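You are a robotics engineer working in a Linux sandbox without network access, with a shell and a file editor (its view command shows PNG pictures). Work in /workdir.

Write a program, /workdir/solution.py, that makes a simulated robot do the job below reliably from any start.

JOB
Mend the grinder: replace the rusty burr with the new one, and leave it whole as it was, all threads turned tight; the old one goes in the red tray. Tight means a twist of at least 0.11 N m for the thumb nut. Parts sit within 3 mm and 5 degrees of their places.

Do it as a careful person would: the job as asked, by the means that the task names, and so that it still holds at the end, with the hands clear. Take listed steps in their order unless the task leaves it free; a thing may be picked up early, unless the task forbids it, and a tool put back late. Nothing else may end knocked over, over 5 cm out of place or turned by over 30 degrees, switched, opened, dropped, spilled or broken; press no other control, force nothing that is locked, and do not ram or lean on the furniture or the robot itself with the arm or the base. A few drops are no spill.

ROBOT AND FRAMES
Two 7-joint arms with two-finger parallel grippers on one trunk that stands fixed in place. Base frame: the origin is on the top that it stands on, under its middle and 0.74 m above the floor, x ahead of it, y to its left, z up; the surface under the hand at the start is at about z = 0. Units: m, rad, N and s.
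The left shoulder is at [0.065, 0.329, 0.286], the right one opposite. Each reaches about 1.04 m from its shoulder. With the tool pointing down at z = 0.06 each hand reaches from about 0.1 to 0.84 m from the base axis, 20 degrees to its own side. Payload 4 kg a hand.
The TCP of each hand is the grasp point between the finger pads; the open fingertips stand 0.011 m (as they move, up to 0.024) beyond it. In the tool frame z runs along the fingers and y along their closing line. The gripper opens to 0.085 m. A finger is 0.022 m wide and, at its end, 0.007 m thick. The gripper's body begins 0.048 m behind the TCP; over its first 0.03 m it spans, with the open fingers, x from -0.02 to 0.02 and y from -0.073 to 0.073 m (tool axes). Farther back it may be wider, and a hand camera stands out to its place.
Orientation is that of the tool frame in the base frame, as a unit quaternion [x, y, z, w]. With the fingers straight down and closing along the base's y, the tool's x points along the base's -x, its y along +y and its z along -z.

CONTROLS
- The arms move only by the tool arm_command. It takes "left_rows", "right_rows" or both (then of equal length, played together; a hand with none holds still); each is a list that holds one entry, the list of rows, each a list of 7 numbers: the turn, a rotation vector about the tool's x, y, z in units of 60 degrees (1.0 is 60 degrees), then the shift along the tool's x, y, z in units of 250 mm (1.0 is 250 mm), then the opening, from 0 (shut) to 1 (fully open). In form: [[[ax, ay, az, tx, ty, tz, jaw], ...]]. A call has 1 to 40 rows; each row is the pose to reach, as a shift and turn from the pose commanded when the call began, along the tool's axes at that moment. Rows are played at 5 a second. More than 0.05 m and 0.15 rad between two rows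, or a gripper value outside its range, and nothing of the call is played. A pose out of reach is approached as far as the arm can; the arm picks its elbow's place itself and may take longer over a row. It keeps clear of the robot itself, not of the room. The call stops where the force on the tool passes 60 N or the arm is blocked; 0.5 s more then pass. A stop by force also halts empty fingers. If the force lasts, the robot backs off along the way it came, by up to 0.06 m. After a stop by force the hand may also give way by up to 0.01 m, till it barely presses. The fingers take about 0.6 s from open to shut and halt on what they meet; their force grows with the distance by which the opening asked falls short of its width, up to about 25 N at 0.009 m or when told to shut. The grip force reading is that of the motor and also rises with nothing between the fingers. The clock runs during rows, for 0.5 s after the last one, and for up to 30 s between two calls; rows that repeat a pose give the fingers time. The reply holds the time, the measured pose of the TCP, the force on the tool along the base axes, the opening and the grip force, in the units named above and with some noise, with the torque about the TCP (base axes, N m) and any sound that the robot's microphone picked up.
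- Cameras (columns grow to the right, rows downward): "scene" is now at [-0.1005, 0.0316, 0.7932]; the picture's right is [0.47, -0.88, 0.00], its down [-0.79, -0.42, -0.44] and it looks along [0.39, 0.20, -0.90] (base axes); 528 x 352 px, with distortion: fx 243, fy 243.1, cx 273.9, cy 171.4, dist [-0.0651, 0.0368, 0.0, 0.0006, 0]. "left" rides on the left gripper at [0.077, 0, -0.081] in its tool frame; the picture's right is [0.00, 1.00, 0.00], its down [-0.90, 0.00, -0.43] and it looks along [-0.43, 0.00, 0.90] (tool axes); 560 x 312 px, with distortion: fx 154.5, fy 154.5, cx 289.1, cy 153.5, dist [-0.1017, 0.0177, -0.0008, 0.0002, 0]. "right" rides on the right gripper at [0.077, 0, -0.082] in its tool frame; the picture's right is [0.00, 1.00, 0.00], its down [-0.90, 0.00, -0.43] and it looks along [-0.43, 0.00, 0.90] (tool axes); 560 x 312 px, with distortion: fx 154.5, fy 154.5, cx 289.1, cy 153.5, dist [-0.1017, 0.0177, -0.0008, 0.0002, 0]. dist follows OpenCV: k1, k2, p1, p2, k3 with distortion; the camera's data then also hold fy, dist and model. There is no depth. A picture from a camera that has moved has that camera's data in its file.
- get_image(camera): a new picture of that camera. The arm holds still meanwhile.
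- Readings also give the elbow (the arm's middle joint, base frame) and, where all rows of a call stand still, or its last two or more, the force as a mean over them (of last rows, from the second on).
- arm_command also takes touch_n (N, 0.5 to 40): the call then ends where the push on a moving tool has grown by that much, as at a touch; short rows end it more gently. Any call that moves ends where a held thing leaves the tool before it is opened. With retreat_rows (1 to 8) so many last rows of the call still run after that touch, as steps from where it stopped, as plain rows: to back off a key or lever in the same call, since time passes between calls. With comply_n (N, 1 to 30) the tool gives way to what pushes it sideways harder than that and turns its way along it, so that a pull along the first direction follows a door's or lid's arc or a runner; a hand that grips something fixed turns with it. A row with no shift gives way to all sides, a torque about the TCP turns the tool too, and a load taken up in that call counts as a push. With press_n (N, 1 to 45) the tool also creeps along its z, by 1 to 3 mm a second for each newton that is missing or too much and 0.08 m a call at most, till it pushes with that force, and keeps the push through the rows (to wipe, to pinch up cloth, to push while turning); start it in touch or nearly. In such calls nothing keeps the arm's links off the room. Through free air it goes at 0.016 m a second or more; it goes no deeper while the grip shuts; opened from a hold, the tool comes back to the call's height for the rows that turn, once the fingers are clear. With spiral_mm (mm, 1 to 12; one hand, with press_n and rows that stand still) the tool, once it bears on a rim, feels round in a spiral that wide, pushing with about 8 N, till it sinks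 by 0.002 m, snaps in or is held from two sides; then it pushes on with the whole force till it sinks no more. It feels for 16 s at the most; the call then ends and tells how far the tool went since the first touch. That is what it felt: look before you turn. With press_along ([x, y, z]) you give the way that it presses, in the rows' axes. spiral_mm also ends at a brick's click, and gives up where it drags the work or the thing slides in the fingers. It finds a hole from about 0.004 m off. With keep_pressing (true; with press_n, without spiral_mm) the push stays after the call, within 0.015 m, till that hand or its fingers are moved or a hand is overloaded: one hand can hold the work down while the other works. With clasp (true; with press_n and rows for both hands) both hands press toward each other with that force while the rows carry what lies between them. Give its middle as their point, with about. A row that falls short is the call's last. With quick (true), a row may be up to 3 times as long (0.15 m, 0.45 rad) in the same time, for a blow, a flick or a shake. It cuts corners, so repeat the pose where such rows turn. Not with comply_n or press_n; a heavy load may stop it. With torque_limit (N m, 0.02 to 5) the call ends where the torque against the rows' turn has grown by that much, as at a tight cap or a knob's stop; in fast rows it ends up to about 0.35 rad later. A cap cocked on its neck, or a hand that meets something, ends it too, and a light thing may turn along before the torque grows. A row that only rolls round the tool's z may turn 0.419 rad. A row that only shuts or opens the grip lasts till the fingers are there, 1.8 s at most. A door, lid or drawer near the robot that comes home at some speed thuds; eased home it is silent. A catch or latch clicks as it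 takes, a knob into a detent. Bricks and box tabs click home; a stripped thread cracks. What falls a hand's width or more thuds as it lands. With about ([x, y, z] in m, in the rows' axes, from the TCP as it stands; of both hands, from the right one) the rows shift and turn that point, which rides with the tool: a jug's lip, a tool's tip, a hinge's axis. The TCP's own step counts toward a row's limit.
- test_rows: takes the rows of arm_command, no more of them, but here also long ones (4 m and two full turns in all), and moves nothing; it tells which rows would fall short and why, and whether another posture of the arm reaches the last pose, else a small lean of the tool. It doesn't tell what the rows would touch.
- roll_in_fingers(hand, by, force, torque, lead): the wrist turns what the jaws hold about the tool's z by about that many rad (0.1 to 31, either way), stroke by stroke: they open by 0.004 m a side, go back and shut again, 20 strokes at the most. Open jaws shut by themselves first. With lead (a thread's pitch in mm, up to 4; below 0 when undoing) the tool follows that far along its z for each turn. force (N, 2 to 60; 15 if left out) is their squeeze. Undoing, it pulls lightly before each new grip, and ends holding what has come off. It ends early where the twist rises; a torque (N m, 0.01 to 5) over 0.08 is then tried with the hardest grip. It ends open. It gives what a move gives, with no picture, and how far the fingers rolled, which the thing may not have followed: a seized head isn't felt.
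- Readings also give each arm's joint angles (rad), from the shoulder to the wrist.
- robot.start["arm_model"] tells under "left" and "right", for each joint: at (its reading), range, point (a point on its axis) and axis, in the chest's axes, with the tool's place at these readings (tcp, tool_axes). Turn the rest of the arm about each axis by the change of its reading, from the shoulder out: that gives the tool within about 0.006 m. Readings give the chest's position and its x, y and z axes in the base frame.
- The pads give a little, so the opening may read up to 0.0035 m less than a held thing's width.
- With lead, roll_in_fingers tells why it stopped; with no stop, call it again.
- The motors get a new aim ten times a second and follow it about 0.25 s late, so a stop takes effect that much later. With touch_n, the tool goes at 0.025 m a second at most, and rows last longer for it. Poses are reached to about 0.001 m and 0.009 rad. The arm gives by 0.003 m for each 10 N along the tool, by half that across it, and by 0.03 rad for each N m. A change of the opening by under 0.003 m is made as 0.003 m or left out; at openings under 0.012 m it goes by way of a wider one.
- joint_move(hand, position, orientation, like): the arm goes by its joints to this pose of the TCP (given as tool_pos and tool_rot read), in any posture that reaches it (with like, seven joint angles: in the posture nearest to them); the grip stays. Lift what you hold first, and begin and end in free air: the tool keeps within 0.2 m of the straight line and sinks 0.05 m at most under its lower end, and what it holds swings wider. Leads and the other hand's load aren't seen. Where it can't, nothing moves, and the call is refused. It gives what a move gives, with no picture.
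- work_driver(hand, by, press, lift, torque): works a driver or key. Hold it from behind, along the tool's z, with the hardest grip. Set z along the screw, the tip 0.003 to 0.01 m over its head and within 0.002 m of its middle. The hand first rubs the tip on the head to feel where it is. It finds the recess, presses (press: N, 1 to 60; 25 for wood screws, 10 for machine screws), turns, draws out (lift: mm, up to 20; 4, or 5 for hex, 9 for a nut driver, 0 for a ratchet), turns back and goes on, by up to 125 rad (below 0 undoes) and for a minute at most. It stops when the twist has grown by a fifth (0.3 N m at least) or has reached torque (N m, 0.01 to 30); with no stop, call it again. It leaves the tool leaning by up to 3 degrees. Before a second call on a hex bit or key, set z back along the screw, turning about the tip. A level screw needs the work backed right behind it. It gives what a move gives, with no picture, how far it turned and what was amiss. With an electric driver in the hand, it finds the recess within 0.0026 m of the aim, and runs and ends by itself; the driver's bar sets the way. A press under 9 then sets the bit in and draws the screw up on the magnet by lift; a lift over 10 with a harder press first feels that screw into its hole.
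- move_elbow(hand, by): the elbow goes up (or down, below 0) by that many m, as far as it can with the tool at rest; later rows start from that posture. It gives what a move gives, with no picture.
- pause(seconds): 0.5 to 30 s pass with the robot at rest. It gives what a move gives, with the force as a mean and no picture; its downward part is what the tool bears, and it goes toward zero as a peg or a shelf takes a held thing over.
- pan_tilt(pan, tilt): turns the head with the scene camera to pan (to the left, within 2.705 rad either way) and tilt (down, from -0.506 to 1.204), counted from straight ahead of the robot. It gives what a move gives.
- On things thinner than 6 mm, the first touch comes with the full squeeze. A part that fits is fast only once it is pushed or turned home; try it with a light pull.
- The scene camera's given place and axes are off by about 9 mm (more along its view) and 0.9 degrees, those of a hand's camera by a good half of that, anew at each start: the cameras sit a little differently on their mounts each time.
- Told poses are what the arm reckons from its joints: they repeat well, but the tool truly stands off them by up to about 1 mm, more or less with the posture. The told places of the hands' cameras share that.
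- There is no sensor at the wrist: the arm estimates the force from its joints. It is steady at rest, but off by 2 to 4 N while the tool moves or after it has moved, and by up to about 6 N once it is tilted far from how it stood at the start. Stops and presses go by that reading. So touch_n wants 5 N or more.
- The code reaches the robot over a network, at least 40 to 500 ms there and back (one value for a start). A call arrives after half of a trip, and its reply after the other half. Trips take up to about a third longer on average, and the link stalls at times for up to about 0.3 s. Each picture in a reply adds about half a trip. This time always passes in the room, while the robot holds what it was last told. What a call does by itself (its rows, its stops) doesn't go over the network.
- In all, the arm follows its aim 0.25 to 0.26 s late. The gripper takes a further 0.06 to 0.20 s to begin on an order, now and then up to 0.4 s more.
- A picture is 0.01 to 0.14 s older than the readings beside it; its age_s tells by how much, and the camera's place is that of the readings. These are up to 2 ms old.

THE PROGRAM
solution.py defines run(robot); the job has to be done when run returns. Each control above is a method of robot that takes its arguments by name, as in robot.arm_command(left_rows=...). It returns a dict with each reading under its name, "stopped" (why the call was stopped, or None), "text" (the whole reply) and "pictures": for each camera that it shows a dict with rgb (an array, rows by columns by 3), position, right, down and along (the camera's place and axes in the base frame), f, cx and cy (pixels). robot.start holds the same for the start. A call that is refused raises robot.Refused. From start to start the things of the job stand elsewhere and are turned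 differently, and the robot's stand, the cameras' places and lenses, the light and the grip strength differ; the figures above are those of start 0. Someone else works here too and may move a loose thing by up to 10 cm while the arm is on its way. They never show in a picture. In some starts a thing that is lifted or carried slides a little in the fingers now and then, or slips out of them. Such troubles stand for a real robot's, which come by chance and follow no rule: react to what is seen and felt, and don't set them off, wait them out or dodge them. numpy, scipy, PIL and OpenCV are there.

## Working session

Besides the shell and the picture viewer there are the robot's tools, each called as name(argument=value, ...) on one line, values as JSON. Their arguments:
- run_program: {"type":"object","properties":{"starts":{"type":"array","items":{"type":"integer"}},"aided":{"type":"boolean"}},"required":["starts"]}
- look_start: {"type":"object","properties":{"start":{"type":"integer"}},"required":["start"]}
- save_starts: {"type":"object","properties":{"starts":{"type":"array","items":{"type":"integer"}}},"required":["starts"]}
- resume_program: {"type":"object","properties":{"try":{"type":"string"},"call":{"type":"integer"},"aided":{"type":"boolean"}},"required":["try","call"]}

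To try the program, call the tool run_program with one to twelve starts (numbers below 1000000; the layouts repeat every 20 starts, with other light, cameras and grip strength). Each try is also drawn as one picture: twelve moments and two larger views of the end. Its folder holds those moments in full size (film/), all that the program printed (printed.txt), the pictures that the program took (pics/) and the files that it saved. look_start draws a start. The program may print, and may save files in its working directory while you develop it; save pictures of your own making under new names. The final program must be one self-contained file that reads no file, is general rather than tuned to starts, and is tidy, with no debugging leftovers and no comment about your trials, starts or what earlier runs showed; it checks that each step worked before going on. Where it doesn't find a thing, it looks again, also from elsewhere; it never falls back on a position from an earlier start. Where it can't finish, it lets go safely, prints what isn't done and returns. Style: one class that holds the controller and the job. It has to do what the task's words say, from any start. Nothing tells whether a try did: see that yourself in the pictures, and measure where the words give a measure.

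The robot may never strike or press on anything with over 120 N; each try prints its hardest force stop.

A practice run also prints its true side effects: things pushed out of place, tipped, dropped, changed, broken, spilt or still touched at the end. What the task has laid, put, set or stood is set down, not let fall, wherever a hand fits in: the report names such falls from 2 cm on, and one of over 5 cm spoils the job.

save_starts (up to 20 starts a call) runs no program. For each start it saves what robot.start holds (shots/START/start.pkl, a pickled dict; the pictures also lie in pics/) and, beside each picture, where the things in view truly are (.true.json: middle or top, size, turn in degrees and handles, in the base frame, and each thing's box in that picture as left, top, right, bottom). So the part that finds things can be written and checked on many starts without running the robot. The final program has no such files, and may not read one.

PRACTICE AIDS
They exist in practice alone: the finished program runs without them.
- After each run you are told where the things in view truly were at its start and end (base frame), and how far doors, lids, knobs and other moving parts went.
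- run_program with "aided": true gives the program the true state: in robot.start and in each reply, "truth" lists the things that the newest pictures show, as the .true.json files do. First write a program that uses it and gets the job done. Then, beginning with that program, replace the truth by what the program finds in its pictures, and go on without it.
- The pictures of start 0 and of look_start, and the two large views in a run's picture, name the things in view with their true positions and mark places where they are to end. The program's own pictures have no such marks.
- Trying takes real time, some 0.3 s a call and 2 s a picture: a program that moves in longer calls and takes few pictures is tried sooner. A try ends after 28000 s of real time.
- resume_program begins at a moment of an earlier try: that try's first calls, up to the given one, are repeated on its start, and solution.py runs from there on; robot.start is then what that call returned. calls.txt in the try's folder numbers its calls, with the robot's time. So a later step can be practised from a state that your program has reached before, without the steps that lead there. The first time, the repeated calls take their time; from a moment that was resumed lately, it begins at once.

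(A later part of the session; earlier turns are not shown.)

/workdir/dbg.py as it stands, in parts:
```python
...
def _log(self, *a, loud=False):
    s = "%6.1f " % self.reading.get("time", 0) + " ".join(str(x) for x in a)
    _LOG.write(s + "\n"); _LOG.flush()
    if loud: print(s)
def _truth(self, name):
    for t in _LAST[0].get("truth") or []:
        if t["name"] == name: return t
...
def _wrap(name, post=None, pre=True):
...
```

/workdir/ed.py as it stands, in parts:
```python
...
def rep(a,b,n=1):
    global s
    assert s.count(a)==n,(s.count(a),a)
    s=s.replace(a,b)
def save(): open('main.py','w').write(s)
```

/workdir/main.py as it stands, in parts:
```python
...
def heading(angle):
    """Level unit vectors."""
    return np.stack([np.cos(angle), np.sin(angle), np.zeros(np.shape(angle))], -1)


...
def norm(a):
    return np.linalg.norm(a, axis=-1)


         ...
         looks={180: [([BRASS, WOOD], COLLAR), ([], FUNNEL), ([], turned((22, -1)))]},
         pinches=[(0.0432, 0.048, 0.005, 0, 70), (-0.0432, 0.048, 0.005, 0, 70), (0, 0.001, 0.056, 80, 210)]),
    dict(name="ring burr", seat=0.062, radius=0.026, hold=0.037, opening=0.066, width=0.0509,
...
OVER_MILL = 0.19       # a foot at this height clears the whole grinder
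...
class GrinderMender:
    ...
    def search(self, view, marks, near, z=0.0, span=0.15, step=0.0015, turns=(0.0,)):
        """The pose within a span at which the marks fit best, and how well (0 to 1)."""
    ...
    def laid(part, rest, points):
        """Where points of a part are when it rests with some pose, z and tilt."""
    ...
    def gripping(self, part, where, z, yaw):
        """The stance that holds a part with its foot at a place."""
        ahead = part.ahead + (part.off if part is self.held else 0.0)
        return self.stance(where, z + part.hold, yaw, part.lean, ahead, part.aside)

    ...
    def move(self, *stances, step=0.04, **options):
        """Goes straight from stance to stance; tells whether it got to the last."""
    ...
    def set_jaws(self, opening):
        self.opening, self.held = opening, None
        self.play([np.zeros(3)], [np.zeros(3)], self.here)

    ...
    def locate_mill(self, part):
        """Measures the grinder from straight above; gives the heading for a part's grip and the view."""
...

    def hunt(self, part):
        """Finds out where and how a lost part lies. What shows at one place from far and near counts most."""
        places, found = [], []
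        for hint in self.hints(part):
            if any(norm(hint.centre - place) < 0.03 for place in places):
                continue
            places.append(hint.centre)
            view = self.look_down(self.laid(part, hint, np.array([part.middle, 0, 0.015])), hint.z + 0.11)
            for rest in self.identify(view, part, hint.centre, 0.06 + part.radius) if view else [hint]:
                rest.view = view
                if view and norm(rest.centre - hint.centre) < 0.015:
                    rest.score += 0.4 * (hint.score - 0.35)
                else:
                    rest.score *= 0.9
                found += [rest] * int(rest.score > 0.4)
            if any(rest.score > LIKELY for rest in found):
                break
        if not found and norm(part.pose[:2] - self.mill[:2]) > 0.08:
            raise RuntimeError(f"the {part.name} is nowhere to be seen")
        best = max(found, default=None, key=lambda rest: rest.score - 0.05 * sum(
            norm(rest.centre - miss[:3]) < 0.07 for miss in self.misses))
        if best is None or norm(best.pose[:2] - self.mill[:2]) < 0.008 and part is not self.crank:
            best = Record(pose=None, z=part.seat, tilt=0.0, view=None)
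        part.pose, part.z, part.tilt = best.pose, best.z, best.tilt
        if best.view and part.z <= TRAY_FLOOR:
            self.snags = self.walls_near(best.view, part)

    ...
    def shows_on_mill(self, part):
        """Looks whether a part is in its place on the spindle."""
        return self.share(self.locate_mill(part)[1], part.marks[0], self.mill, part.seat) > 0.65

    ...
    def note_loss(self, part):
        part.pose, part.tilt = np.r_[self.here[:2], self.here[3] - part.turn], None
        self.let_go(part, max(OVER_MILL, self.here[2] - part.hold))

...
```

```bash
cd /workdir && sed -n 1161,1572p main.py
```

```text
            places.append(hint.centre)
            view = self.look_down(self.laid(part, hint, np.array([part.middle, 0, 0.015])), hint.z + 0.11)
            for rest in self.identify(view, part, hint.centre, 0.06 + part.radius) if view else [hint]:
                rest.view = view
                if view and norm(rest.centre - hint.centre) < 0.015:
                    rest.score += 0.4 * (hint.score - 0.35)
                else:
                    rest.score *= 0.9
                found += [rest] * int(rest.score > 0.4)
            if any(rest.score > LIKELY for rest in found):
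                break
        if not found and norm(part.pose[:2] - self.mill[:2]) > 0.08:
            raise RuntimeError(f"the {part.name} is nowhere to be seen")
        best = max(found, default=None, key=lambda rest: rest.score - 0.05 * sum(
            norm(rest.centre - miss[:3]) < 0.07 for miss in self.misses))
        if best is None or norm(best.pose[:2] - self.mill[:2]) < 0.008 and part is not self.crank:
            best = Record(pose=None, z=part.seat, tilt=0.0, view=None)
        part.pose, part.z, part.tilt = best.pose, best.z, best.tilt
        if best.view and part.z <= TRAY_FLOOR:
            self.snags = self.walls_near(best.view, part)

    def walls_near(self, view, part):
        """Points round a fallen part that belong to the wall of a tray or to the grinder's box."""
        colours, z = ([TABLE], 0.035) if part.z else ([RED, BLUE, WOOD], 0.0)
        hull = self.laid(part, part, part.hull)
        self.paint_over(view, view.kinds, np.vstack(hull + circle(0.004, 0, 8)[0][:, None]))
        ticks = np.arange(-0.08, 0.08, 0.003)
        grid = np.concatenate(np.meshgrid(*(hull.mean(0)[:2, None] + ticks), z), 2)
        return grid[self.sample(view, np.isin(view.kinds, colours), grid) > 0.5]

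    def locate_tray(self, colour, part):
        """Measures a tray from above; gives the heading at which to work in it, and the view."""
        for attempt in range(4):
            near = self.trays[colour]
            yaw = self.best_yaw(part, near, 0.0)[0]
            self.travel(self.viewing(part, near, OVER_MILL + 0.03 * attempt, yaw))
            view = self.look()
            pose, score = self.search(view, TRAY_MARKS[colour], near, span=0.2, step=0.002)
            if score > 0.55:
                self.trays[colour] = pose
                if norm(pose[:2] - near[:2]) < 0.03:
                    return yaw, view
        raise RuntimeError("a tray can't be made out")

    def shows_on_mill(self, part):
        """Looks whether a part is in its place on the spindle."""
        return self.share(self.locate_mill(part)[1], part.marks[0], self.mill, part.seat) > 0.65

    # ---------------------------------------------------------------- handling

    def seize(self, part, before, grip):
        """Comes down gently to a grip and shuts the fingers; tells whether they have the part."""
        if self.lower(before) < 0.002 and self.lower(grip) < 0.003:
            if self.reading["stopped"]:
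                self.move(self.here + rise(0.002))
            part.off = (self.here[:3] - grip[:3]) @ heading(grip[3])
            self.set_jaws(0.0)
            if self.holds(part):
                self.held = part
                return True
            self.set_jaws(part.opening)
        self.misses.append(grip)
        return False

    def take_upright(self, part):
        """Grips a part that is on the spindle or stands loose; tells whether that worked."""
        self.opening = part.opening
        if part.pose is None:
            yaw, pose, over = self.locate_mill(part)[0], self.mill, OVER_MILL
            if part is self.nut and self.nut_top is None:
                self.nut_top = self.feel_nut(yaw)
        else:
            yaw, pose = self.locate_part(part), part.pose
            if yaw is None:
                return False
            over = self.clearance(part, yaw)
        grip = self.gripping(part, pose, part.z, yaw)
        if over + part.hold > self.here[2] + 0.01:
            self.move(at_height(self.here, over + part.hold))
        self.move(at_height(grip, over + part.hold))
        if not self.seize(part, grip + rise(0.015), grip):
            self.move(at_height(self.here, over + part.hold))
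            return False
        if part is self.crank:
            part.turn = math.pi * round(abs(wrap(yaw - pose[2])) / math.pi)
        return True

    def set_right(self, part):
        """Picks up a fallen part and lays it on a bare spot, tipped toward upright if there is room.
        Tells whether the fingers got it."""
        pinch = min(self.pinches(part), key=lambda pinch: pinch.effort, default=None)
        if pinch is None:
            raise RuntimeError(f"the {part.name} lies out of reach")
        before, grip = pinch.before, pinch.grip
        points = (pinch.points - grip[:3]) @ tool_axes(grip) @ tool_axes(np.r_[0, 0, 0, 0, pinch.lean]).T
        ahead, aside, _ = -(points.min(0) + points.max(0)) / 2
        load = Record(name=part.name, radius=part.radius + 0.01, hold=-points[:, 2].min(), ahead=ahead,
                      aside=aside, lean=pinch.lean, middle=0.0, turn=0.0, opening=pinch.width + 0.02,
                      width=pinch.width, play=part.pinch_play)
        self.opening = load.opening
        self.travel(at_height(before, OVER_MILL + 0.03))
        seized = self.seize(load, before, grip)
        self.move(self.here + before - grip if self.here[2] < before[2] else self.here,
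                  at_height(before, OVER_MILL + 0.03), step=0.02)
        if seized:
            spot, yaw = self.free_spot(load)
            self.travel(self.gripping(load, spot, OVER_TABLE, yaw))
            if not self.set_down(load, spot, 0.0, yaw):
                self.lay_aside(load)
            if part is self.crank and part.tilt == math.pi:
                self.topple(self.here + rise(0.018 - OVER_TABLE))
            yaw = load.pose[2] - pinch.turn
            part.pose = np.r_[load.pose[:2] - part.middle * heading(yaw)[:2], yaw]
        return seized

    def topple(self, stance):
        """Comes down round what has just been set down, and pushes it over with one finger."""
        self.lower(stance)
        self.move(self.here + 0.045 * np.r_[heading(stance[3] + math.pi / 2), 0, 0], touch_n=8)
        self.move(self.here + rise(OVER_TABLE))

    def fetch_across(self, part):
        """Has the other hand bring back a part that the working one can't find or get at."""
        self.change_hands()
        try:
            for _ in range(4):
                self.hunt(part)
                if part.pose is None or self.set_right(part):
                    break
        except LookupError:
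            self.note_loss(part)
        self.change_hands()

    def grasp(self, part):
        """Finds a part wherever it is, stands it up if it has toppled, and grips it."""
        helps = 2
        for _ in range(10):
            try:
                lost = part.tilt is None
                if lost:
                    self.hunt(part)
                if not part.tilt and self.take_upright(part):
                    return
                if lost and part.pose is not None:
                    self.set_right(part)
            except RuntimeError:
                if part.pose is None or self.held or not helps:
                    raise
                helps -= 1
                self.fetch_across(part)
            if part.pose is None:
                part.pose = self.lost_at
            if part.pose is not None:
                part.tilt = None
        raise RuntimeError(f"the {part.name} can't be gripped")

    def let_go(self, part, over):
        self.set_jaws(part.opening)
        self.move(at_height(self.here, over + part.hold))

    def pull_off(self, part):
        """Draws the held part straight up off the spindle."""
        clear = min(self.here[2] + SPINDLE_TOP + 0.004 - part.seat, OVER_MILL + part.hold)
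        if not any(self.move(at_height(self.here, clear), step=0.008, touch_n=7) for _ in range(4)):
            raise RuntimeError(f"the {part.name} doesn't come off the spindle")

    def set_down(self, part, pose, z, yaw):
        """Stands the held part at a place below; tells whether it met the ground there."""
        rest = self.gripping(part, pose, z, yaw)
        self.move(rest + rise(max(self.here[2] - rest[2], OVER_TABLE)), rest + rise(0.04))
        if self.land(rest - rise(0.004)) > 0.02:
            self.move(rest + rise(OVER_TABLE))
            return False
        part.pose, part.z = np.array(pose), z
        self.let_go(part, OVER_TABLE)
        return True

    def is_bare(self, view, part, pose):
        """Whether the table shows at a place, as far as the hand and its load let it be seen."""
        kinds = self.without_robot(view)
        foot = self.here[:3] - self.gripping(part, np.zeros(2), 0.0, self.here[3])[:3]
        for z in (-0.015, 0.015, 0.045):
            rim = self.placed(circle(part.radius + 0.004, z, x=part.middle), [*foot[:2], pose[2]], foot[2])
            self.paint_over(view, kinds, rim[0])
        points = np.concatenate([self.placed(circle(k * (part.radius + 0.008), 0.0, x=part.middle), pose)[0]
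                                 for k in (0.3, 0.7, 1.0)])
        return self.sample(view, ~np.isin(kinds, [TABLE, UNSEEN]), points).mean() < 0.08

    def lay_aside(self, part):
        """Stands the held part on a bare piece of the table."""
        for attempt in range(4):
            spot, yaw = self.free_spot(part)
            self.travel(self.viewing(part, spot, OVER_MILL - 0.06, yaw))
            if (attempt or self.is_bare(self.look(), part, spot)) and self.set_down(part, spot, 0.0, yaw):
                return
            self.blocked.append((*spot[:2], 0.03, 0.04))
        raise RuntimeError(f"there is no room for the {part.name}")

    def scrap(self, part):
        """Stands the held part in the middle of the red tray; tells whether it is seen in there."""
        for _ in range(3):
            yaw, view = self.locate_tray(RED, part)
            rim = self.find_square(view, RIM_MARKS, self.trays[RED], 0.02)
            if self.set_down(part, self.trays[RED] if rim is None else rim, TRAY_FLOOR, yaw):
                self.move(self.viewing(part, part.pose, OVER_TABLE + 0.03, yaw))
                view = self.look()
                if (self.share(view, (circle(0.011, 0.015), [WOOD]), part.pose) > 0.3
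                        and self.share(view, (circle(0.032, 0.004), [TABLE]), part.pose) < 0.2):
                    return True
                part.tilt = None
                return False
        raise RuntimeError(f"the {part.name} can't be set down in the red tray")

    def put_on(self, part, seat):
        """Slides the held part down the spindle; tells whether its foot came to bear at that height."""
        yaw = self.locate_mill(part)[0]
        self.move(self.gripping(part, self.mill, OVER_MILL, yaw))
        if part is self.nut:
            self.twist(self.stroke_range()[1])
            yaw = self.here[3]
        home = self.gripping(part, self.mill, seat, yaw)
        self.line_up(self.gripping(part, self.mill, SPINDLE_TOP + 0.017, yaw))
        slack = 0.0025 if part is self.nut else 0.005
        height = self.land(home)
        if part in (self.ring, self.hopper):
            for nudge in [*circle(0.0012, 0, 5)[0], *circle(0.0025, 0, 8)[0]]:
                if height > slack:
                    self.move(self.here + rise(0.004))
                    self.line_up(at_height(home + np.r_[nudge, 0, 0], self.here[2]))
                    height = self.land(home + np.r_[nudge, 0, 0])
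        else:
            for _ in range(3):
                if height > slack:
                    self.feel_for_hole()
                    height = self.land(at_height(self.here, home[2]))
        return -math.inf < height <= slack

    def build_in(self, part):
        """Puts the held part in its place on the spindle and lets go of it there."""
        if not self.put_on(part, part.seat):
            self.move(at_height(self.here, OVER_MILL + part.hold), step=0.008)
            self.lay_aside(part)
            return False
        part.pose, part.z = None, part.seat
        self.let_go(part, OVER_MILL)
        return self.shows_on_mill(part)

    def nut_is_free(self):
        """Tries the held nut with a light pull, and lets it back if it is on its thread."""
        start, force = self.here.copy(), self.force[2]
        for pull in (0.0025, 0.005):
            self.move(start + rise(pull))
            if start[2] + pull - self.here[2] > 0.0012 or force - self.force[2] > 4:
                self.move(self.here - rise(0.0025))
                return False
        return True

    def feel_nut(self, yaw):
        """The height at which the shut fingers touch the top of the nut."""
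        above = self.gripping(self.nut, self.mill, OVER_MILL, yaw)
        self.set_jaws(0.0)
        self.move(above)
        self.lower(above - rise(0.04))
        top = self.here[2]
        self.move(above)
        self.set_jaws(self.nut.opening)
        return top

    def wind_back(self, yaw):
        """Lets go of the nut on its thread and rolls round it to a heading."""
        self.set_jaws(self.nut.opening)
        grip = self.gripping(self.nut, self.mill, self.nut.z, self.stroke_range().mean())
        path = self.steps([grip])
        if self.poised(path, sway=1.5) < len(path) or abs(self.joints[2]) > 1.4:
            self.swing_to(grip)
            self.move(at_height(grip, OVER_MILL + self.nut.hold))
            self.lower(grip)
        self.twist(yaw)
        if norm(self.here[:3] - grip[:3]) > 0.0008:
            self.move(np.r_[grip[:3], self.here[3:]])

    def stroke(self, yaw, **options):
        """Grips the nut and turns it toward a heading; tells the angle."""
        if not self.held:
            self.set_jaws(0.0)
            if not self.holds(self.nut):
                raise LookupError("the thumb nut isn't between the fingers")
            self.held = self.nut
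        start = self.here[:2]
        angle = self.twist(yaw, PITCH, **options)
        self.mill[:2] = (start + self.here[:2]) / 2
        self.nut.z = max(self.nut.z + PITCH * angle / math.tau, self.nut.seat)
        return abs(angle)

    def unscrew(self):
        """Turns the held nut stroke by stroke until it comes off."""
        (low, high), turned = self.stroke_range(), 0.0
        while turned < MOST_TURNS * math.tau:
            turned += max(self.stroke(high), 1.0)
            if self.nut.z > self.nut.seat + 2 * PITCH and self.nut_is_free():
                return
            self.wind_back(low)
        raise RuntimeError("the thumb nut doesn't come off")

    def screw_on(self, nut):
        """Starts the held nut on its thread and turns it tight; tells whether it is right down."""
        for _ in range(3):
            if self.put_on(nut, nut.seat + 0.0065):
                nut.z = self.here[2] - nut.hold
                self.stroke(self.stroke_range()[0], torque_limit=TIGHT)
                if not self.nut_is_free():
                    break
            self.move(at_height(self.here, OVER_MILL + nut.hold))
        else:
            self.lay_aside(nut)
            return False
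        (low, high), turned, nut.pose = self.stroke_range(), 0.0, None
        while turned < MOST_TURNS * math.tau:
            self.wind_back(high)
            turned += max(self.stroke(low, torque_limit=TIGHT), 1.0)
            if self.reading["stopped"] and self.tighten():
                self.let_go(nut, OVER_MILL)
                return self.feel_nut(self.locate_mill(nut)[0]) < self.nut_top + 0.0025
        raise RuntimeError("the thumb nut doesn't get tight")

    def tighten(self):
        """Tries the nut with the full twist, twice over; tells whether it stood."""
        self.wind_back(self.stroke_range().mean() + 0.3)
        for _ in range(2):
            self.take_stock(self.robot.roll_in_fingers(
                hand=self.hand, by=1.2, force=25, torque=TIGHT, lead=1000 * PITCH))
            if "rose to the torque" not in self.reading["text"]:
                return False
        return True

    def shift(self, part, deliver):
        """Takes a part from where it is and hands it to a step; goes after it if it slips."""
        self.misses, self.snags = [], self.snags[:0]
        for _ in range(8):
            try:
                self.grasp(part)
                self.lost_at = None
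                if part is self.nut and part.pose is None:
                    self.unscrew()
                if part.pose is None:
                    self.pull_off(part)
                if deliver(part) is not False:
                    return
            except LookupError as loss:
                print(f"{loss}; looking for it")
                self.recover(part)
        raise RuntimeError(f"the {part.name} can't be brought to its place")

    def note_loss(self, part):
        part.pose, part.tilt = np.r_[self.here[:2], self.here[3] - part.turn], None
        self.let_go(part, max(OVER_MILL, self.here[2] - part.hold))

    def recover(self, part):
        """Looks first whether a lost part has dropped back onto the spindle.

        The rusty burr doesn't show against the box, so it is felt for.
        """
        self.note_loss(part)
        seen = self.shows_on_mill(part) and part is not self.rusty
        self.lost_at = None if seen else part.pose
        if seen or part is self.rusty:
            part.pose, part.z, part.tilt = None, part.seat + 4 * PITCH * (part is self.nut), 0.0

    # ----------------------------------------------------------------- the job

    def prepare(self):
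        self.survey()
        self.take_up(self.choose_hand())
        self.shoulder = self.arms[self.hand].shoulder
        self.stow(OTHER[self.hand])
        self.calibrate()

    def fetch_new_burr(self):
        self.locate_tray(BLUE, self.new)
        self.new.pose, self.new.z = self.trays[BLUE].copy(), TRAY_FLOOR
        self.shift(self.new, self.build_in)

    def withdraw(self):
        """Sets down what the hand still holds, and lifts the hand clear."""
        for set_down in (self.lay_aside, lambda part: self.land(at_height(self.here, part.hold))):
            with contextlib.suppress(RuntimeError, LookupError, self.robot.Refused):
                if self.held:
                    set_down(self.held)
        if self.here is not None:
            self.set_jaws(min(self.gap + 0.012, JAW_SPAN))
            self.move(at_height(self.here, max(self.here[2], OVER_LEAFLET)))

    def run(self):
        outer = [self.nut, self.crank, self.cover, self.hopper, self.ring]
        steps = [("find the things", self.prepare, ())]
        steps += [(f"take off the {part.name}", self.shift, (part, self.lay_aside)) for part in outer]
        steps += [("put the rusty burr in the red tray", self.shift, (self.rusty, self.scrap)),
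                  ("put in the new burr", self.fetch_new_burr, ())]
        steps += [(f"put back the {part.name}", self.shift, (part, self.build_in)) for part in outer[:0:-1]]
        steps += [("screw the thumb nut tight", self.shift, (self.nut, self.screw_on))]
        try:
            while steps:
                steps[0][1](*steps[0][2])
                steps.pop(0)
            print("The grinder is mended.")
        except Exception as trouble:
            print(f"Stopped: {trouble}. Not done: {'; '.join(step[0] for step in steps)}.")
        self.withdraw()


def run(robot):
    GrinderMender(robot).run()
```

```bash
cd /workdir && cat m7.py; echo -------; cat x1.py; echo -------; cat dbg.py; echo ------; cat ed.py lg.sh; ls runs | tail -15
```

```text
from m3 import *
import glob,main
m=setup(2); m.mill=np.array([0.249,-0.029,math.radians(-113)]); part=m.hopper
print('true rim', 0.249+0.01*25.7/18, -0.029-0.015*25.7/18)
for n in (150,162,164,169,172,186,188,217,259,296,313,342):
    f=f'runs/031_start102/pics/{n}_right.png'; view=m.develop('right',load(f))
    pose,score=m.search(view,part.marks,m.mill,0.08,0.04)
    p2,g,q=m.measure(view,part.outlines,pose,0.08)
    print(n,np.round(view.eye,2),np.round(pose,3),'%.2f'%score,np.round(p2,3),np.round(g,4),'%.2f'%q)
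-------

# ---- drop experiment: every part is let fall once on its way out
_lay = GrinderMender.lay_aside
_DROPPED = set()
def _drop(self, part):
    spot, yaw = self.free_spot(part)
    over = self.gripping(part, spot, OVER_MILL, yaw)
    way = self.mill[:2] - spot[:2]; way = np.r_[way / norm(way), 0, 0, 0]
    self.travel(over + 0.05 * way)
    path = self.steps([over - 0.04 * way], 0.03)
    rows = [[0., 0., 0., *map(float, (p[:3] - self.here[:3]) @ self.axes / 0.25), (part.width + 0.006) / JAW_SPAN] for p in path]
    self.held = None; self.opening = part.width + 0.006
    self.take_stock(self.robot.arm_command(**{self.hand + "_rows": [rows]}), path[-1])
    raise LookupError("dropped " + part.name)
def _once(f):
    def g(self, part):
        if part.name not in _DROPPED:
            _DROPPED.add(part.name); _drop(self, part)
        return f(self, part)
    g.__name__ = f.__name__
    return g
for _n in ("lay_aside", "scrap", "build_in"):
    setattr(GrinderMender, _n, _once(getattr(GrinderMender, _n)))
_tu = GrinderMender.take_upright
_FORCED = []
def _take(self, part):
    if part is self.cover and part.pose is not None and not _FORCED and norm(part.pose[:2] - self.arms[OTHER[self.hand]].shoulder[:2]) < 0.6:
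        _FORCED.append(1); _log(self, "forced across", loud=True)
        raise RuntimeError("forced")
    return _tu(self, part)
GrinderMender.take_upright = _take
-------


# ======================= development wrapper =======================
import time as _time, traceback as _tb
np.set_printoptions(precision=4, suppress=True, linewidth=200)
_TN = {"thumb nut": "thumb nut", "crank": "mill crank", "cover": "hopper cover", "hopper": "mill hopper",
       "ring burr": "ring burr", "rusty burr": "rusty burr", "new burr": "new burr"}
_LOG = open("log.txt", "w")
def _log(self, *a, loud=False):
    s = "%6.1f " % self.reading.get("time", 0) + " ".join(str(x) for x in a)
    _LOG.write(s + "\n"); _LOG.flush()
    if loud: print(s)
def _truth(self, name):
    for t in _LAST[0].get("truth") or []:
        if t["name"] == name: return t
def _fmt(x):
    if isinstance(x, Record): return getattr(x, "name", "rec")
    if isinstance(x, np.ndarray) and x.ndim > 1: return "arr"
    if isinstance(x, (tuple, list)): return "(" + ", ".join(_fmt(y) for y in x) + ")"
    if isinstance(x, (float, np.floating)): return "%.4f" % x
    if callable(x): return x.__name__
    return str(x)
def _wrap(name, post=None, pre=True):
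    f = getattr(GrinderMender, name)
    def g(self, *a, **k):
        if pre: _log(self, ">", name, _fmt(a), k or "")
        r = f(self, *a, **k)
        if post: post(self, r, *a, **k)
        return r
    g.__name__ = name
    setattr(GrinderMender, name, g)
def _ret(name):
    return lambda self, r, *a, **k: _log(self, "  <", name, _fmt(r))
_NPIC = [0]; _SEEN = {}
def _p_look(self, r, *a, **k):
    _NPIC[0] += 1
    _log(self, "  look", _NPIC[0], r.camera, "here", self.here, "joints", np.round(self.joints, 2))
    for n in ("mill leaflet", "red tray", "spares tray", "coffee grinder"):
        t = _truth(self, n)
        if t and "centre" in t:
            c = np.r_[t["centre"][:2], t["yaw"] / 1000]
            if norm(c - _SEEN.setdefault(n, c)) > 0.004:
                _log(self, "MOVED", n, _SEEN[n], c, loud=True); _SEEN[n] = c
    if self.held:
        t = _truth(self, _TN[self.held.name])
        if t and not hasattr(self.held, "tilt"):
            _log(self, "  LOAD", t["centre"], t.get("tilt"), t["foot_top_z"], "gap %.4f" % self.gap)
        elif t:
            c = np.array(t["centre"]); yaw = self.here[3]; p = self.held
            foot = self.here[:3] - (p.ahead + p.off) * heading(yaw) - p.aside * heading(yaw + math.pi / 2) + p.middle * heading(yaw - p.turn)
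            d = c - foot
            _log(self, "  INHAND", p.name, "ahead %.1f aside %.1f foot %.1f tilt %s gap %.4f" % (1000 * d @ heading(yaw), 1000 * d @ heading(yaw + math.pi / 2), 1000 * (t["foot_top_z"][0] - self.here[2] + p.hold), t.get("tilt"), self.gap),
                 "yawerr %.1f" % math.degrees(wrap(math.radians(t["yaw"]) - yaw + p.turn)) if p is self.crank else "")
def _p_mill(self, r, *a, **k):
    t = _truth(self, "coffee grinder")
    _log(self, "  MILL", self.mill, *(["err mm", np.round(1000 * (self.mill[:2] - t["centre"][:2]), 1), "deg %.1f" % math.degrees(wrap(self.mill[2] - math.radians(t["yaw"])))] if t else []))
def _p_part(self, r, part):
    t = _truth(self, _TN[part.name])
    _log(self, "  PART", part.name, r, part.pose, *(["err mm", np.round(1000 * (self.middle(part) - t["centre"][:2]), 1), "tilt", t.get("tilt"), "deg %.1f" % math.degrees(wrap(part.pose[2] - math.radians(t["yaw"])))] if t else []))
def _p_stock(self, r, reading, goal=None, yaw=None):
    h = self.hand
    txt = reading["text"]
    extra = [l for l in txt.split("\n") if not l.startswith(("left_", "right_", "time", "chest", "head", "truth"))]
    _log(self, "    @", self.here, "ok" if r else "NO", "F", np.round(reading[h + "_ft_force"], 1), "gap %.4f" % self.gap, "q", np.round(self.joints, 2),
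         "" if r or goal is None else "goal %s" % goal, reading.get("stopped") or "", " | ".join(extra)[:260] if not r else "")
_wrap("look", _p_look, pre=False)
_wrap("locate_mill", _p_mill); _wrap("calibrate", lambda s, r: (_p_mill(s, r), _log(s, "mount", s.mounts[s.hand])))
_wrap("locate_part", _p_part)
def _p_ident(self, r, view, part, near, span):
    t = _truth(self, _TN[part.name])
    _log(self, "  IDENT", part.name, "near", np.round(near, 3), " ; ".join("%.2f %s z%.3f t%.0f" % (x.score, np.round(x.pose, 3), x.z, math.degrees(x.tilt)) for x in r[:3]),
         "TRUE", t and (t["centre"], t.get("tilt"), t["yaw"], t["foot_top_z"]))
_wrap("identify", _p_ident, pre=False)
def _p_hunt(self, r, part):
    t = _truth(self, _TN[part.name])
    ok = t and part.pose is not None and norm(self.laid(part, part, np.array([part.middle, 0, np.ptp(part.hull[:, 2]) / 2]))[:2] - t["centre"][:2]) < 0.008 and abs(abs(math.degrees(part.tilt)) - t.get("tilt", 0)) < 20
    _log(self, "HUNT", part.name, None if part.pose is None else np.round(part.pose, 3), part.z, "tilt %.0f" % math.degrees(part.tilt), "true", t and (t["centre"], t.get("tilt")), loud=not ok)
_wrap("hunt", _p_hunt)
_ts = GrinderMender.take_stock
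def _take_stock(self, reading, goal=None, yaw=None):
    try:
        r = _ts(self, reading, goal, yaw)
    except LookupError:
        _p_stock(self, False, reading, goal, yaw); raise
    _p_stock(self, r, reading, goal, yaw)
    if "leant" in reading["text"] or "would meet" in reading["text"]:
        _log(self, "WARN", [l for l in reading["text"].split("\n") if "leant" in l or "would meet" in l][0][:150], loud=True)
    return r
GrinderMender.take_stock = _take_stock
_po = GrinderMender.poised
def _poised(self, path, sway=0.9):
    r = _po(self, path, sway)
    if r < len(path): _log(self, "  unpoised at", r, "of", len(path), path[r], sway)
    return r
GrinderMender.poised = _poised
for _n in ("search", "measure", "solve_mount", "shows_on_mill", "stroke_range", "free_spot", "lower", "nut_is_free", "choose_hand", "put_on", "tighten", "feel_nut", "is_bare", "joint_move", "land", "seize", "clearance", "take_upright", "scrap", "build_in", "screw_on"):
    _wrap(_n, _ret(_n), pre=_n in ("put_on", "tighten", "seize", "take_upright", "scrap", "build_in", "screw_on"))
for _n in ("grasp", "pull_off", "lay_aside", "set_right", "look_down", "unscrew", "recover", "feel_for_hole", "swing_to", "stow", "change_hands", "fetch_across", "withdraw", "locate_tray", "set_down"):
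    _wrap(_n)
_wrap("shift", lambda s, r, part, deliver: _log(s, "done", part.name, deliver.__name__))
_pin = GrinderMender.pinches
def _pinches(self, part):
    r = sorted(_pin(self, part), key=lambda p: p.effort)
    _log(self, "  PINCH", len(r), *["%.1f %s lean %.2f w %.3f" % (p.effort, p.grip, p.lean, p.width) for p in r[:1]])
    return r
GrinderMender.pinches = _pinches
_LAST = [{}]
class _Proxy:
    def __init__(self, robot): self._r = robot
    def __getattr__(self, k): return getattr(self._r, k)
    def get_image(self, **k):
        _LAST[0] = self._r.get_image(**k)
        return _LAST[0]
def run(robot):
    m = GrinderMender(_Proxy(robot))
    try:
        m.run()
    except Exception:
        _log(m, _tb.format_exc(), loud=True)
    _log(m, "end; cpu %.0f" % _time.process_time(), m.hand, loud=True)
------
s=open('main.py').read()
def rep(a,b,n=1):
    global s
    assert s.count(a)==n,(s.count(a),a)
    s=s.replace(a,b)
def save(): open('main.py','w').write(s)
#!/bin/bash
# lg.sh run t0 t1 [grep -v pattern]
awk -v a=$2 -v b=$3 '$1+0>=a && $1+0<=b' runs/$1/log.txt | grep -v -E "${4:-< (search|measure|clearance|stroke_range)}" | sed -E 's/ +/ /g; s/\[ /[/g; s/ \]/]/g' | cut -c1-${W:-210}
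030_start62
030_start63
031_start100
031_start101
031_start102
031_start103
031_start104
031_start105
031_start106
031_start107
031_start108
031_start109
031_start110
031_start111
032_start102
```

```bash
cd /workdir && grep -h -A14 "PINCH.*w 0.005" runs/02[5-9]_*/log.txt runs/030_*/log.txt 2>/dev/null | grep -E "PINCH|< seize|gap 0.00" | sed -E 's/ +/ /g' | cut -c1-150 | head -40
cat > e.py <<'EOF'
from ed import *
rep('''    def hunt(self, part):
        """Finds out where and how a lost part lies. What shows at one place from far and near counts most."""
        places, found = [], []
''','''    def hangs_on_spindle(self, part):
        """Looks whether the hopper has dropped over the spindle, and notes how it leans on the ring burr."""
        rim, score = self.search(self.locate_mill(part)[1], part.marks, self.mill, 0.08, span=0.04)
        away = rim[:2] - self.mill[:2]
        if score < 0.65:
            return False
        if norm(away) < 0.005 and not any(norm(miss[:2] - rim[:2]) < 0.06 for miss in self.misses):
            part.pose, part.z, part.tilt = None, part.seat, 0.0
        else:
            part.tilt = max(norm(away), 0.005) / 0.075
            part.pose = np.r_[self.mill[:2] + 0.4 * away, math.atan2(away[1], away[0]) + math.pi / 2]
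            part.z = 0.082 - 0.028 * math.sin(part.tilt)
        return True

    def hunt(self, part):
        """Finds out where and how a lost part lies. What shows at one place from far and near counts most."""
        if part is self.hopper and self.hangs_on_spindle(part):
            return
        places, found = [], []
''')
rep('''        The rusty burr doesn't show against the box, so it is felt for.
        """
        self.note_loss(part)
        seen = self.shows_on_mill(part) and part is not self.rusty
''','''        The rusty burr doesn't show against the box, so it is felt for. The hopper may hang askew.
        """
        self.note_loss(part)
        seen = self.shows_on_mill(part) and part not in (self.rusty, self.hopper)
''')
rep('''pinches=[(0.0432, 0.048, 0.005, 0, 70), (-0.0432, 0.048, 0.005, 0, 70), (0, 0.001, 0.056, 80, 210)]),''',
'''pinches=[(0.0432, 0.048, 0.0065, 0, 70), (-0.0432, 0.048, 0.0065, 0, 70),
                  (0, 0.001, 0.056, 80, 210)]),''')
save()
EOF
python3 e.py
cat > x3.py <<'EOF'

# ---- experiment: the hopper is let fall over the spindle several times, then the try ends
_RNG = np.random.default_rng()
_COUNT = {}
_PLAN = {"hopper": 5}
def _drop_over(self, part):
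    yaw = self.here[3]
    z = _RNG.uniform(max(part.seat + 0.03, 0.11), OVER_MILL)
    r = _RNG.uniform(0.0, 0.016) if part is self.hopper else _RNG.uniform(0, 0.008)
    if part is not self.hopper: z = _RNG.uniform(0.165, OVER_MILL)
    off = r * heading(_RNG.uniform(0, math.tau))[:2]
    if norm(self.here[:2] - self.gripping(part, self.mill, 0, yaw)[:2]) > 0.02:
        yaw = self.locate_mill(part)[0]
    self.move(self.gripping(part, self.mill, OVER_MILL, yaw))
    self.move(self.gripping(part, self.mill, z, yaw), step=0.015)
    self.move(self.gripping(part, self.mill[:2] + off, z, yaw), step=0.01)
    _log(self, "DROP", part.name, "z %.3f off %s" % (z, off), loud=True)
    self.set_jaws(part.width + 0.006)
    self.robot.pause(seconds=1.0)
    raise LookupError("dropped " + part.name)
def _some(f):
    def g(self, part):
        if hasattr(part, "hull") and _COUNT.get(part.name, 0) < _PLAN.get(part.name, 0):
            _COUNT[part.name] = _COUNT.get(part.name, 0) + 1
            _drop_over(self, part)
        r = f(self, part)
        if part is self.hopper and _PLAN == {"hopper": 5}: raise SystemError("enough")
        return r
    g.__name__ = f.__name__
    return g
for _n in ("lay_aside", "scrap", "build_in"):
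    setattr(GrinderMender, _n, _some(getattr(GrinderMender, _n)))
def _p_hang(self, r, part):
    t = _truth(self, "mill hopper")
    c = None if part.pose is None or part.tilt is None else self.laid(part, part, np.array([0, 0, 0.0225]))
    _log(self, "HANG", r, "est", None if c is None else (np.round(1000 * (c - [*self.mill[:2], 0])), round(math.degrees(part.tilt))),
         "true", t and (np.round(1000 * (np.array(t["centre"]) - [*self.mill[:2], 0])), t.get("tilt"), t["foot_top_z"]), loud=True)
_wrap("hangs_on_spindle", _p_hang, pre=False)
EOF
cat main.py dbg.py x3.py > solution.py; python3 -c "import solution"; rm -f log.txt
```

```text
(no output)
```

run_program(starts=[64,65,66,67], aided=true)

```text
start 64: the program ran to its end; ended at 568 s after 332 calls; force stops 0; side effects: none; picture: runs/033_start64/film.png
truly, at the start (base frame, m): coffee grinder middle [0.168, -0.088, 0.079], turned -104.0 degrees; grounds drawer middle [0.148, -0.083, 0.031], turned -104.0 degrees; new burr middle [0.31, -0.364, 0.022], turned 31.0 degrees; mill hopper middle [0.168, -0.088, 0.097], turned -104.0 degrees; hopper cover middle [0.168, -0.088, 0.125], turned -104.0 degrees; mill crank middle [0.158, -0.129, 0.153], turned -104.0 degrees; thumb nut middle [0.168, -0.088, 0.157], turned -104.0 degrees; scrap tray top [0.211, 0.281, 0.004], turned -105.0 degrees; mill leaflet middle [0.614, -0.063, 0.133], turned -106.0 degrees; spares tray middle [0.31, -0.364, 0.006], turned -59.0 degrees
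truly, at the end (base frame, m): coffee grinder middle [0.168, -0.088, 0.079], turned -104.0 degrees; grounds drawer middle [0.148, -0.083, 0.031], turned -104.0 degrees; new burr middle [0.31, -0.364, 0.022], turned 31.0 degrees; ring burr middle [0.167, -0.088, 0.074], turned -103.0 degrees; mill hopper middle [0.219, 0.071, 0.023], turned -82.0 degrees; hopper cover middle [0.32, 0.131, 0.012], turned -99.0 degrees; mill crank middle [0.359, -0.05, 0.017], turned -159.0 degrees; thumb nut middle [0.32, 0.05, 0.01], turned -119.0 degrees; rusty burr middle [0.167, -0.088, 0.08], turned -104.0 degrees; scrap tray top [0.211, 0.281, 0.004], turned -105.0 degrees; red tray middle [0.211, 0.281, 0.013], turned -105.0 degrees
 250.9 DROP hopper z 0.111 off [ 0.0002 -0.0036]
dropped hopper; looking for it
 259.6 HANG True est (array([  9.,  -7., 104.]), 13) true (array([ 12., -13., 101.]), 21, [0.059, 0.144])
the hopper has left the fingers; looking for it
 276.2 HANG True est (array([  6.,  -3., 104.]), 8) true (array([  9.,  -5., 103.]), 14, [0.07, 0.136])
 302.3 HANG False est None true (array([ 29., 181.,  23.]), 0, [0.0, 0.045])
 330.4 DROP hopper z 0.117 off [0.0089 0.0087]
dropped hopper; looking for it
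 339.8 HANG True est (array([  9.,   5., 104.]), 12) true (array([ 15.,  10., 101.]), 22, [0.061, 0.142])
 365.0 HANG False est None true (array([ 173., -100.,   23.]), 0, [0.0, 0.045])
 386.8 DROP hopper z 0.121 off [-0.0039 -0.0053]
dropped hopper; looking for it
 394.6 HANG True est (array([  7.,  -8., 104.]), 12) true (array([ 12., -13., 101.]), 21, [0.058, 0.145])
 419.4 HANG False est None true (array([153., -95.,  23.]), 0, [0.0, 0.045])
 441.9 DROP hopper z 0.132 off [0.0002 0.0028]
dropped hopper; looking for it
 449.7 HANG True est (array([  7.,   3., 104.]), 9) true (array([ 10.,   5., 103.]), 15, [0.068, 0.138])
 472.3 HANG False est None true (array([ 160., -108.,   23.]), 0, [0.0, 0.045])
 494.2 DROP hopper z 0.168 off [-0.0013  0.0002]
dropped hopper; looking for it
 504.3 HANG True est (array([ 10.,   0., 104.]), 11) true (array([ 13.,   2., 103.]), 15, [0.069, 0.137])
 530.4 HANG False est None true (array([ 30., 186.,  23.]), 0, [0.0, 0.045])
Stopped: enough. Not done: take off the hopper; take off the ring burr; put the rusty burr in the red tray; put in the new burr; put back the ring burr; put back the hopper; put back the cover; put back the crank; screw the thumb nut tight.
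 567.6 end; cpu 34 right

start 65: the program ran to its end; ended at 745 s after 381 calls; force stops 0; side effects: none; picture: runs/033_start65/film.png
truly, at the start (base frame, m): coffee grinder middle [0.216, -0.001, 0.079], turned -63.0 degrees; grounds drawer middle [0.198, -0.01, 0.031], turned -63.0 degrees; new burr middle [0.245, -0.29, 0.022], turned 32.0 degrees; mill hopper middle [0.216, -0.001, 0.097], turned -63.0 degrees; hopper cover middle [0.216, -0.001, 0.125], turned -63.0 degrees; mill crank middle [0.235, -0.039, 0.153], turned -63.0 degrees; thumb nut middle [0.216, -0.001, 0.157], turned -63.0 degrees; scrap tray top [0.281, 0.295, 0.004], turned -66.0 degrees; mill leaflet middle [0.567, -0.054, 0.133], turned -102.0 degrees; red tray middle [0.281, 0.295, 0.013], turned -66.0 degrees; spares tray middle [0.245, -0.29, 0.006], turned -58.0 degrees
truly, at the end (base frame, m): coffee grinder middle [0.216, 0.0, 0.079], turned -63.0 degrees; grounds drawer middle [0.198, -0.01, 0.031], turned -63.0 degrees; new burr middle [0.245, -0.29, 0.022], turned 32.0 degrees; ring burr middle [0.216, -0.001, 0.074], turned -64.0 degrees; mill hopper middle [0.32, -0.13, 0.023], turned 175.0 degrees; hopper cover middle [0.12, -0.17, 0.012], turned -35.0 degrees; mill crank middle [0.481, 0.309, 0.017], turned -4.0 degrees; thumb nut middle [0.381, 0.129, 0.01], turned -162.0 degrees; rusty burr middle [0.216, 0.0, 0.08], turned -63.0 degrees; scrap tray top [0.281, 0.295, 0.004], turned -66.0 degrees; mill leaflet middle [0.567, -0.055, 0.133], turned -102.0 degrees; spares tray middle [0.245, -0.29, 0.006], turned -58.0 degrees
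the thumb nut has left the fingers; looking for it
the thumb nut has left the fingers; looking for it
 347.0 DROP hopper z 0.184 off [0.0001 0.0001]
dropped hopper; looking for it
 355.2 HANG True est (array([ -4.,  -5., 104.]), 7) true (array([ -5.,  -6., 103.]), 13, [0.067, 0.138])
the hopper has left the fingers; looking for it
 377.8 HANG False est None true (array([  -8., -194.,   29.]), 171, [-0.003, 0.061])
 419.0 HANG False est None true (array([155., -93.,  35.]), 68, [-0.022, 0.093])
 454.6 HANG False est None true (array([ 128., -129.,   23.]), 0, [0.0, 0.045])
 478.5 DROP hopper z 0.178 off [ 0.0144 -0.0055]
dropped hopper; looking for it
 486.3 HANG True est (array([  9., -10., 104.]), 15) true (array([ 11., -15., 102.]), 20, [0.061, 0.142])
 516.2 HANG False est None true (array([ 131., -127.,   23.]), 0, [0.0, 0.045])
 545.3 DROP hopper z 0.137 off [-0.0068 -0.001 ]
dropped hopper; looking for it
 553.6 HANG True est (array([-13.,  -4., 104.]), 14) true (array([-18.,  -3., 102.]), 22, [0.059, 0.145])
 578.1 HANG False est None true (array([ 130., -127.,   23.]), 0, [0.0, 0.045])
 604.7 DROP hopper z 0.174 off [ 0.0006 -0.0017]
dropped hopper; looking for it
 613.5 HANG True est (array([-12.,   0., 104.]), 13) true (array([-17.,   5., 101.]), 21, [0.059, 0.144])
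 641.0 HANG False est None true (array([ 102., -133.,   23.]), 0, [0.0, 0.045])
 669.3 DROP hopper z 0.129 off [ 0.0003 -0.0006]
dropped hopper; looking for it
 677.9 HANG True est (array([ -8.,  -3., 104.]), 10) true (array([-11.,  -1., 103.]), 14, [0.067, 0.139])
 703.8 HANG False est None true (array([ 129., -128.,   23.]), 0, [0.0, 0.045])
Stopped: enough. Not done: take off the hopper; take off the ring burr; put the rusty burr in the red tray; put in the new burr; put back the ring burr; put back the hopper; put back the cover; put back the crank; screw the thumb nut tight.
 745.0 end; cpu 56 left

start 66: the program ran to its end; ended at 497 s after 294 calls; force stops 0; side effects: none; picture: runs/033_start66/film.png
truly, at the start (base frame, m): coffee grinder middle [0.46, 0.224, 0.079], turned 176.0 degrees; grounds drawer middle [0.462, 0.244, 0.031], turned 176.0 degrees; new burr middle [0.15, 0.093, 0.022], turned -120.0 degrees; mill hopper middle [0.46, 0.224, 0.097], turned 176.0 degrees; hopper cover middle [0.46, 0.224, 0.125], turned 176.0 degrees; mill crank middle [0.418, 0.227, 0.153], turned 176.0 degrees; thumb nut middle [0.46, 0.224, 0.157], turned 176.0 degrees; scrap tray top [0.786, 0.077, 0.004], turned -176.0 degrees; mill leaflet middle [0.412, -0.19, 0.133], turned 160.0 degrees; spares tray middle [0.15, 0.093, 0.006], turned 150.0 degrees
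truly, at the end (base frame, m): coffee grinder middle [0.46, 0.224, 0.079], turned 175.0 degrees; new burr middle [0.15, 0.093, 0.022], turned -120.0 degrees; ring burr middle [0.46, 0.224, 0.074], turned 177.0 degrees; mill hopper middle [0.34, 0.089, 0.023], turned 56.0 degrees; mill crank middle [0.66, 0.25, 0.017], turned -165.0 degrees; rusty burr middle [0.46, 0.224, 0.08], turned 175.0 degrees; mill leaflet middle [0.412, -0.19, 0.133], turned 160.0 degrees; spares tray middle [0.15, 0.093, 0.006], turned 150.0 degrees
 244.6 DROP hopper z 0.131 off [-0.003   0.0096]
dropped hopper; looking for it
 251.7 HANG True est (array([ -7.,   6., 104.]), 11) true (array([-12.,  12., 101.]), 21, [0.058, 0.145])
 271.7 HANG False est None true (array([ -53., -175.,   23.]), 0, [0.0, 0.045])
 295.9 DROP hopper z 0.173 off [-0.0062 -0.0006]
dropped hopper; looking for it
 303.2 HANG True est (array([ -6., -11., 104.]), 14) true (array([-12., -15., 101.]), 21, [0.057, 0.145])
 324.9 HANG False est None true (array([-115., -155.,   23.]), 0, [0.0, 0.045])
 350.2 DROP hopper z 0.130 off [0.0038 0.0025]
dropped hopper; looking for it
 357.0 HANG True est None true (array([-1., -1., 97.]), 0, [0.074, 0.119])
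 357.0 HUNT hopper None 0.074 tilt 0 true ([0.459, 0.224, 0.097], 0)
 375.6 DROP hopper z 0.134 off [ 0.0001 -0.0011]
dropped hopper; looking for it
 383.4 HANG True est (array([ -7., -11., 104.]), 15) true (array([-12., -15., 101.]), 20, [0.058, 0.145])
 406.9 HANG False est None true (array([-138., -174.,   23.]), 0, [0.0, 0.045])
 431.8 DROP hopper z 0.155 off [-0.0042  0.0036]
dropped hopper; looking for it
 439.2 HANG True est (array([-10.,  -2., 104.]), 12) true (array([-18.,  -2., 102.]), 21, [0.064, 0.139])
 463.0 HANG False est None true (array([-137., -190.,   23.]), 0, [0.0, 0.045])
Stopped: enough. Not done: take off the hopper; take off the ring burr; put the rusty burr in the red tray; put in the new burr; put back the ring burr; put back the hopper; put back the cover; put back the crank; screw the thumb nut tight.
 496.9 end; cpu 24 left

start 67: the program ran to its end; ended at 480 s after 293 calls; force stops 0; side effects: none; picture: runs/033_start67/film.png
truly, at the start (base frame, m): coffee grinder middle [0.565, 0.106, 0.079], turned 152.0 degrees; new burr middle [0.199, 0.071, 0.022], turned -86.0 degrees; mill hopper middle [0.565, 0.106, 0.097], turned 152.0 degrees; hopper cover middle [0.565, 0.106, 0.125], turned 152.0 degrees; mill crank middle [0.527, 0.126, 0.153], turned 152.0 degrees; thumb nut middle [0.565, 0.106, 0.157], turned 152.0 degrees; scrap tray top [0.742, 0.108, 0.004], turned 176.0 degrees; mill leaflet middle [0.533, -0.199, 0.133], turned 170.0 degrees; spares tray middle [0.199, 0.071, 0.006], turned -176.0 degrees
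truly, at the end (base frame, m): coffee grinder middle [0.565, 0.106, 0.079], turned 152.0 degrees; grounds drawer middle [0.574, 0.124, 0.031], turned 152.0 degrees; new burr middle [0.199, 0.071, 0.022], turned -86.0 degrees; ring burr middle [0.565, 0.106, 0.074], turned 154.0 degrees; mill hopper middle [0.399, 0.152, 0.023], turned -125.0 degrees; hopper cover middle [0.52, 0.309, 0.012], turned -175.0 degrees; mill crank middle [0.659, 0.29, 0.017], turned 153.0 degrees; thumb nut middle [0.441, 0.27, 0.01], turned 0.0 degrees; rusty burr middle [0.565, 0.107, 0.08], turned 152.0 degrees; scrap tray top [0.742, 0.108, 0.004], turned 176.0 degrees; spares tray middle [0.199, 0.071, 0.006], turned -176.0 degrees; mill leaflet middle [0.533, -0.199, 0.133], turned 170.0 degrees
the thumb nut has left the fingers; looking for it
 268.3 DROP hopper z 0.149 off [-0.0108  0.002 ]
dropped hopper; looking for it
 275.7 HANG True est (array([-10.,  -2., 104.]), 12) true (array([-17.,  -4., 102.]), 21, [0.058, 0.145])
 298.5 HANG False est None true (array([-155.,   61.,   23.]), 0, [0.0, 0.045])
the hopper has left the fingers; looking for it
 321.4 HANG False est None true (array([-155.,   31.,   23.]), 0, [0.0, 0.045])
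 342.8 DROP hopper z 0.112 off [ 0.0006 -0.0002]
dropped hopper; looking for it
 350.1 HANG True est None true (array([ 1., -0., 97.]), 0, [0.074, 0.119])
 350.1 HUNT hopper None 0.074 tilt 0 true ([0.566, 0.107, 0.097], 0)
 367.3 DROP hopper z 0.144 off [ 0.0001 -0.    ]
dropped hopper; looking for it
 374.7 HANG True est (array([ -5., -12., 104.]), 14) true (array([ -9., -16., 102.]), 21, [0.059, 0.145])
 395.8 HANG False est None true (array([-164.,   66.,   23.]), 0, [0.0, 0.045])
 417.9 DROP hopper z 0.180 off [ 0.     -0.0001]
dropped hopper; looking for it
 425.4 HANG True est (array([-10.,  -8., 104.]), 15) true (array([-16., -10., 101.]), 21, [0.057, 0.145])
 448.3 HANG False est None true (array([-153.,   78.,   23.]), 0, [0.0, 0.045])
Stopped: enough. Not done: take off the hopper; take off the ring burr; put the rusty burr in the red tray; put in the new burr; put back the ring burr; put back the hopper; put back the cover; put back the crank; screw the thumb nut tight.
 480.1 end; cpu 26 left
```

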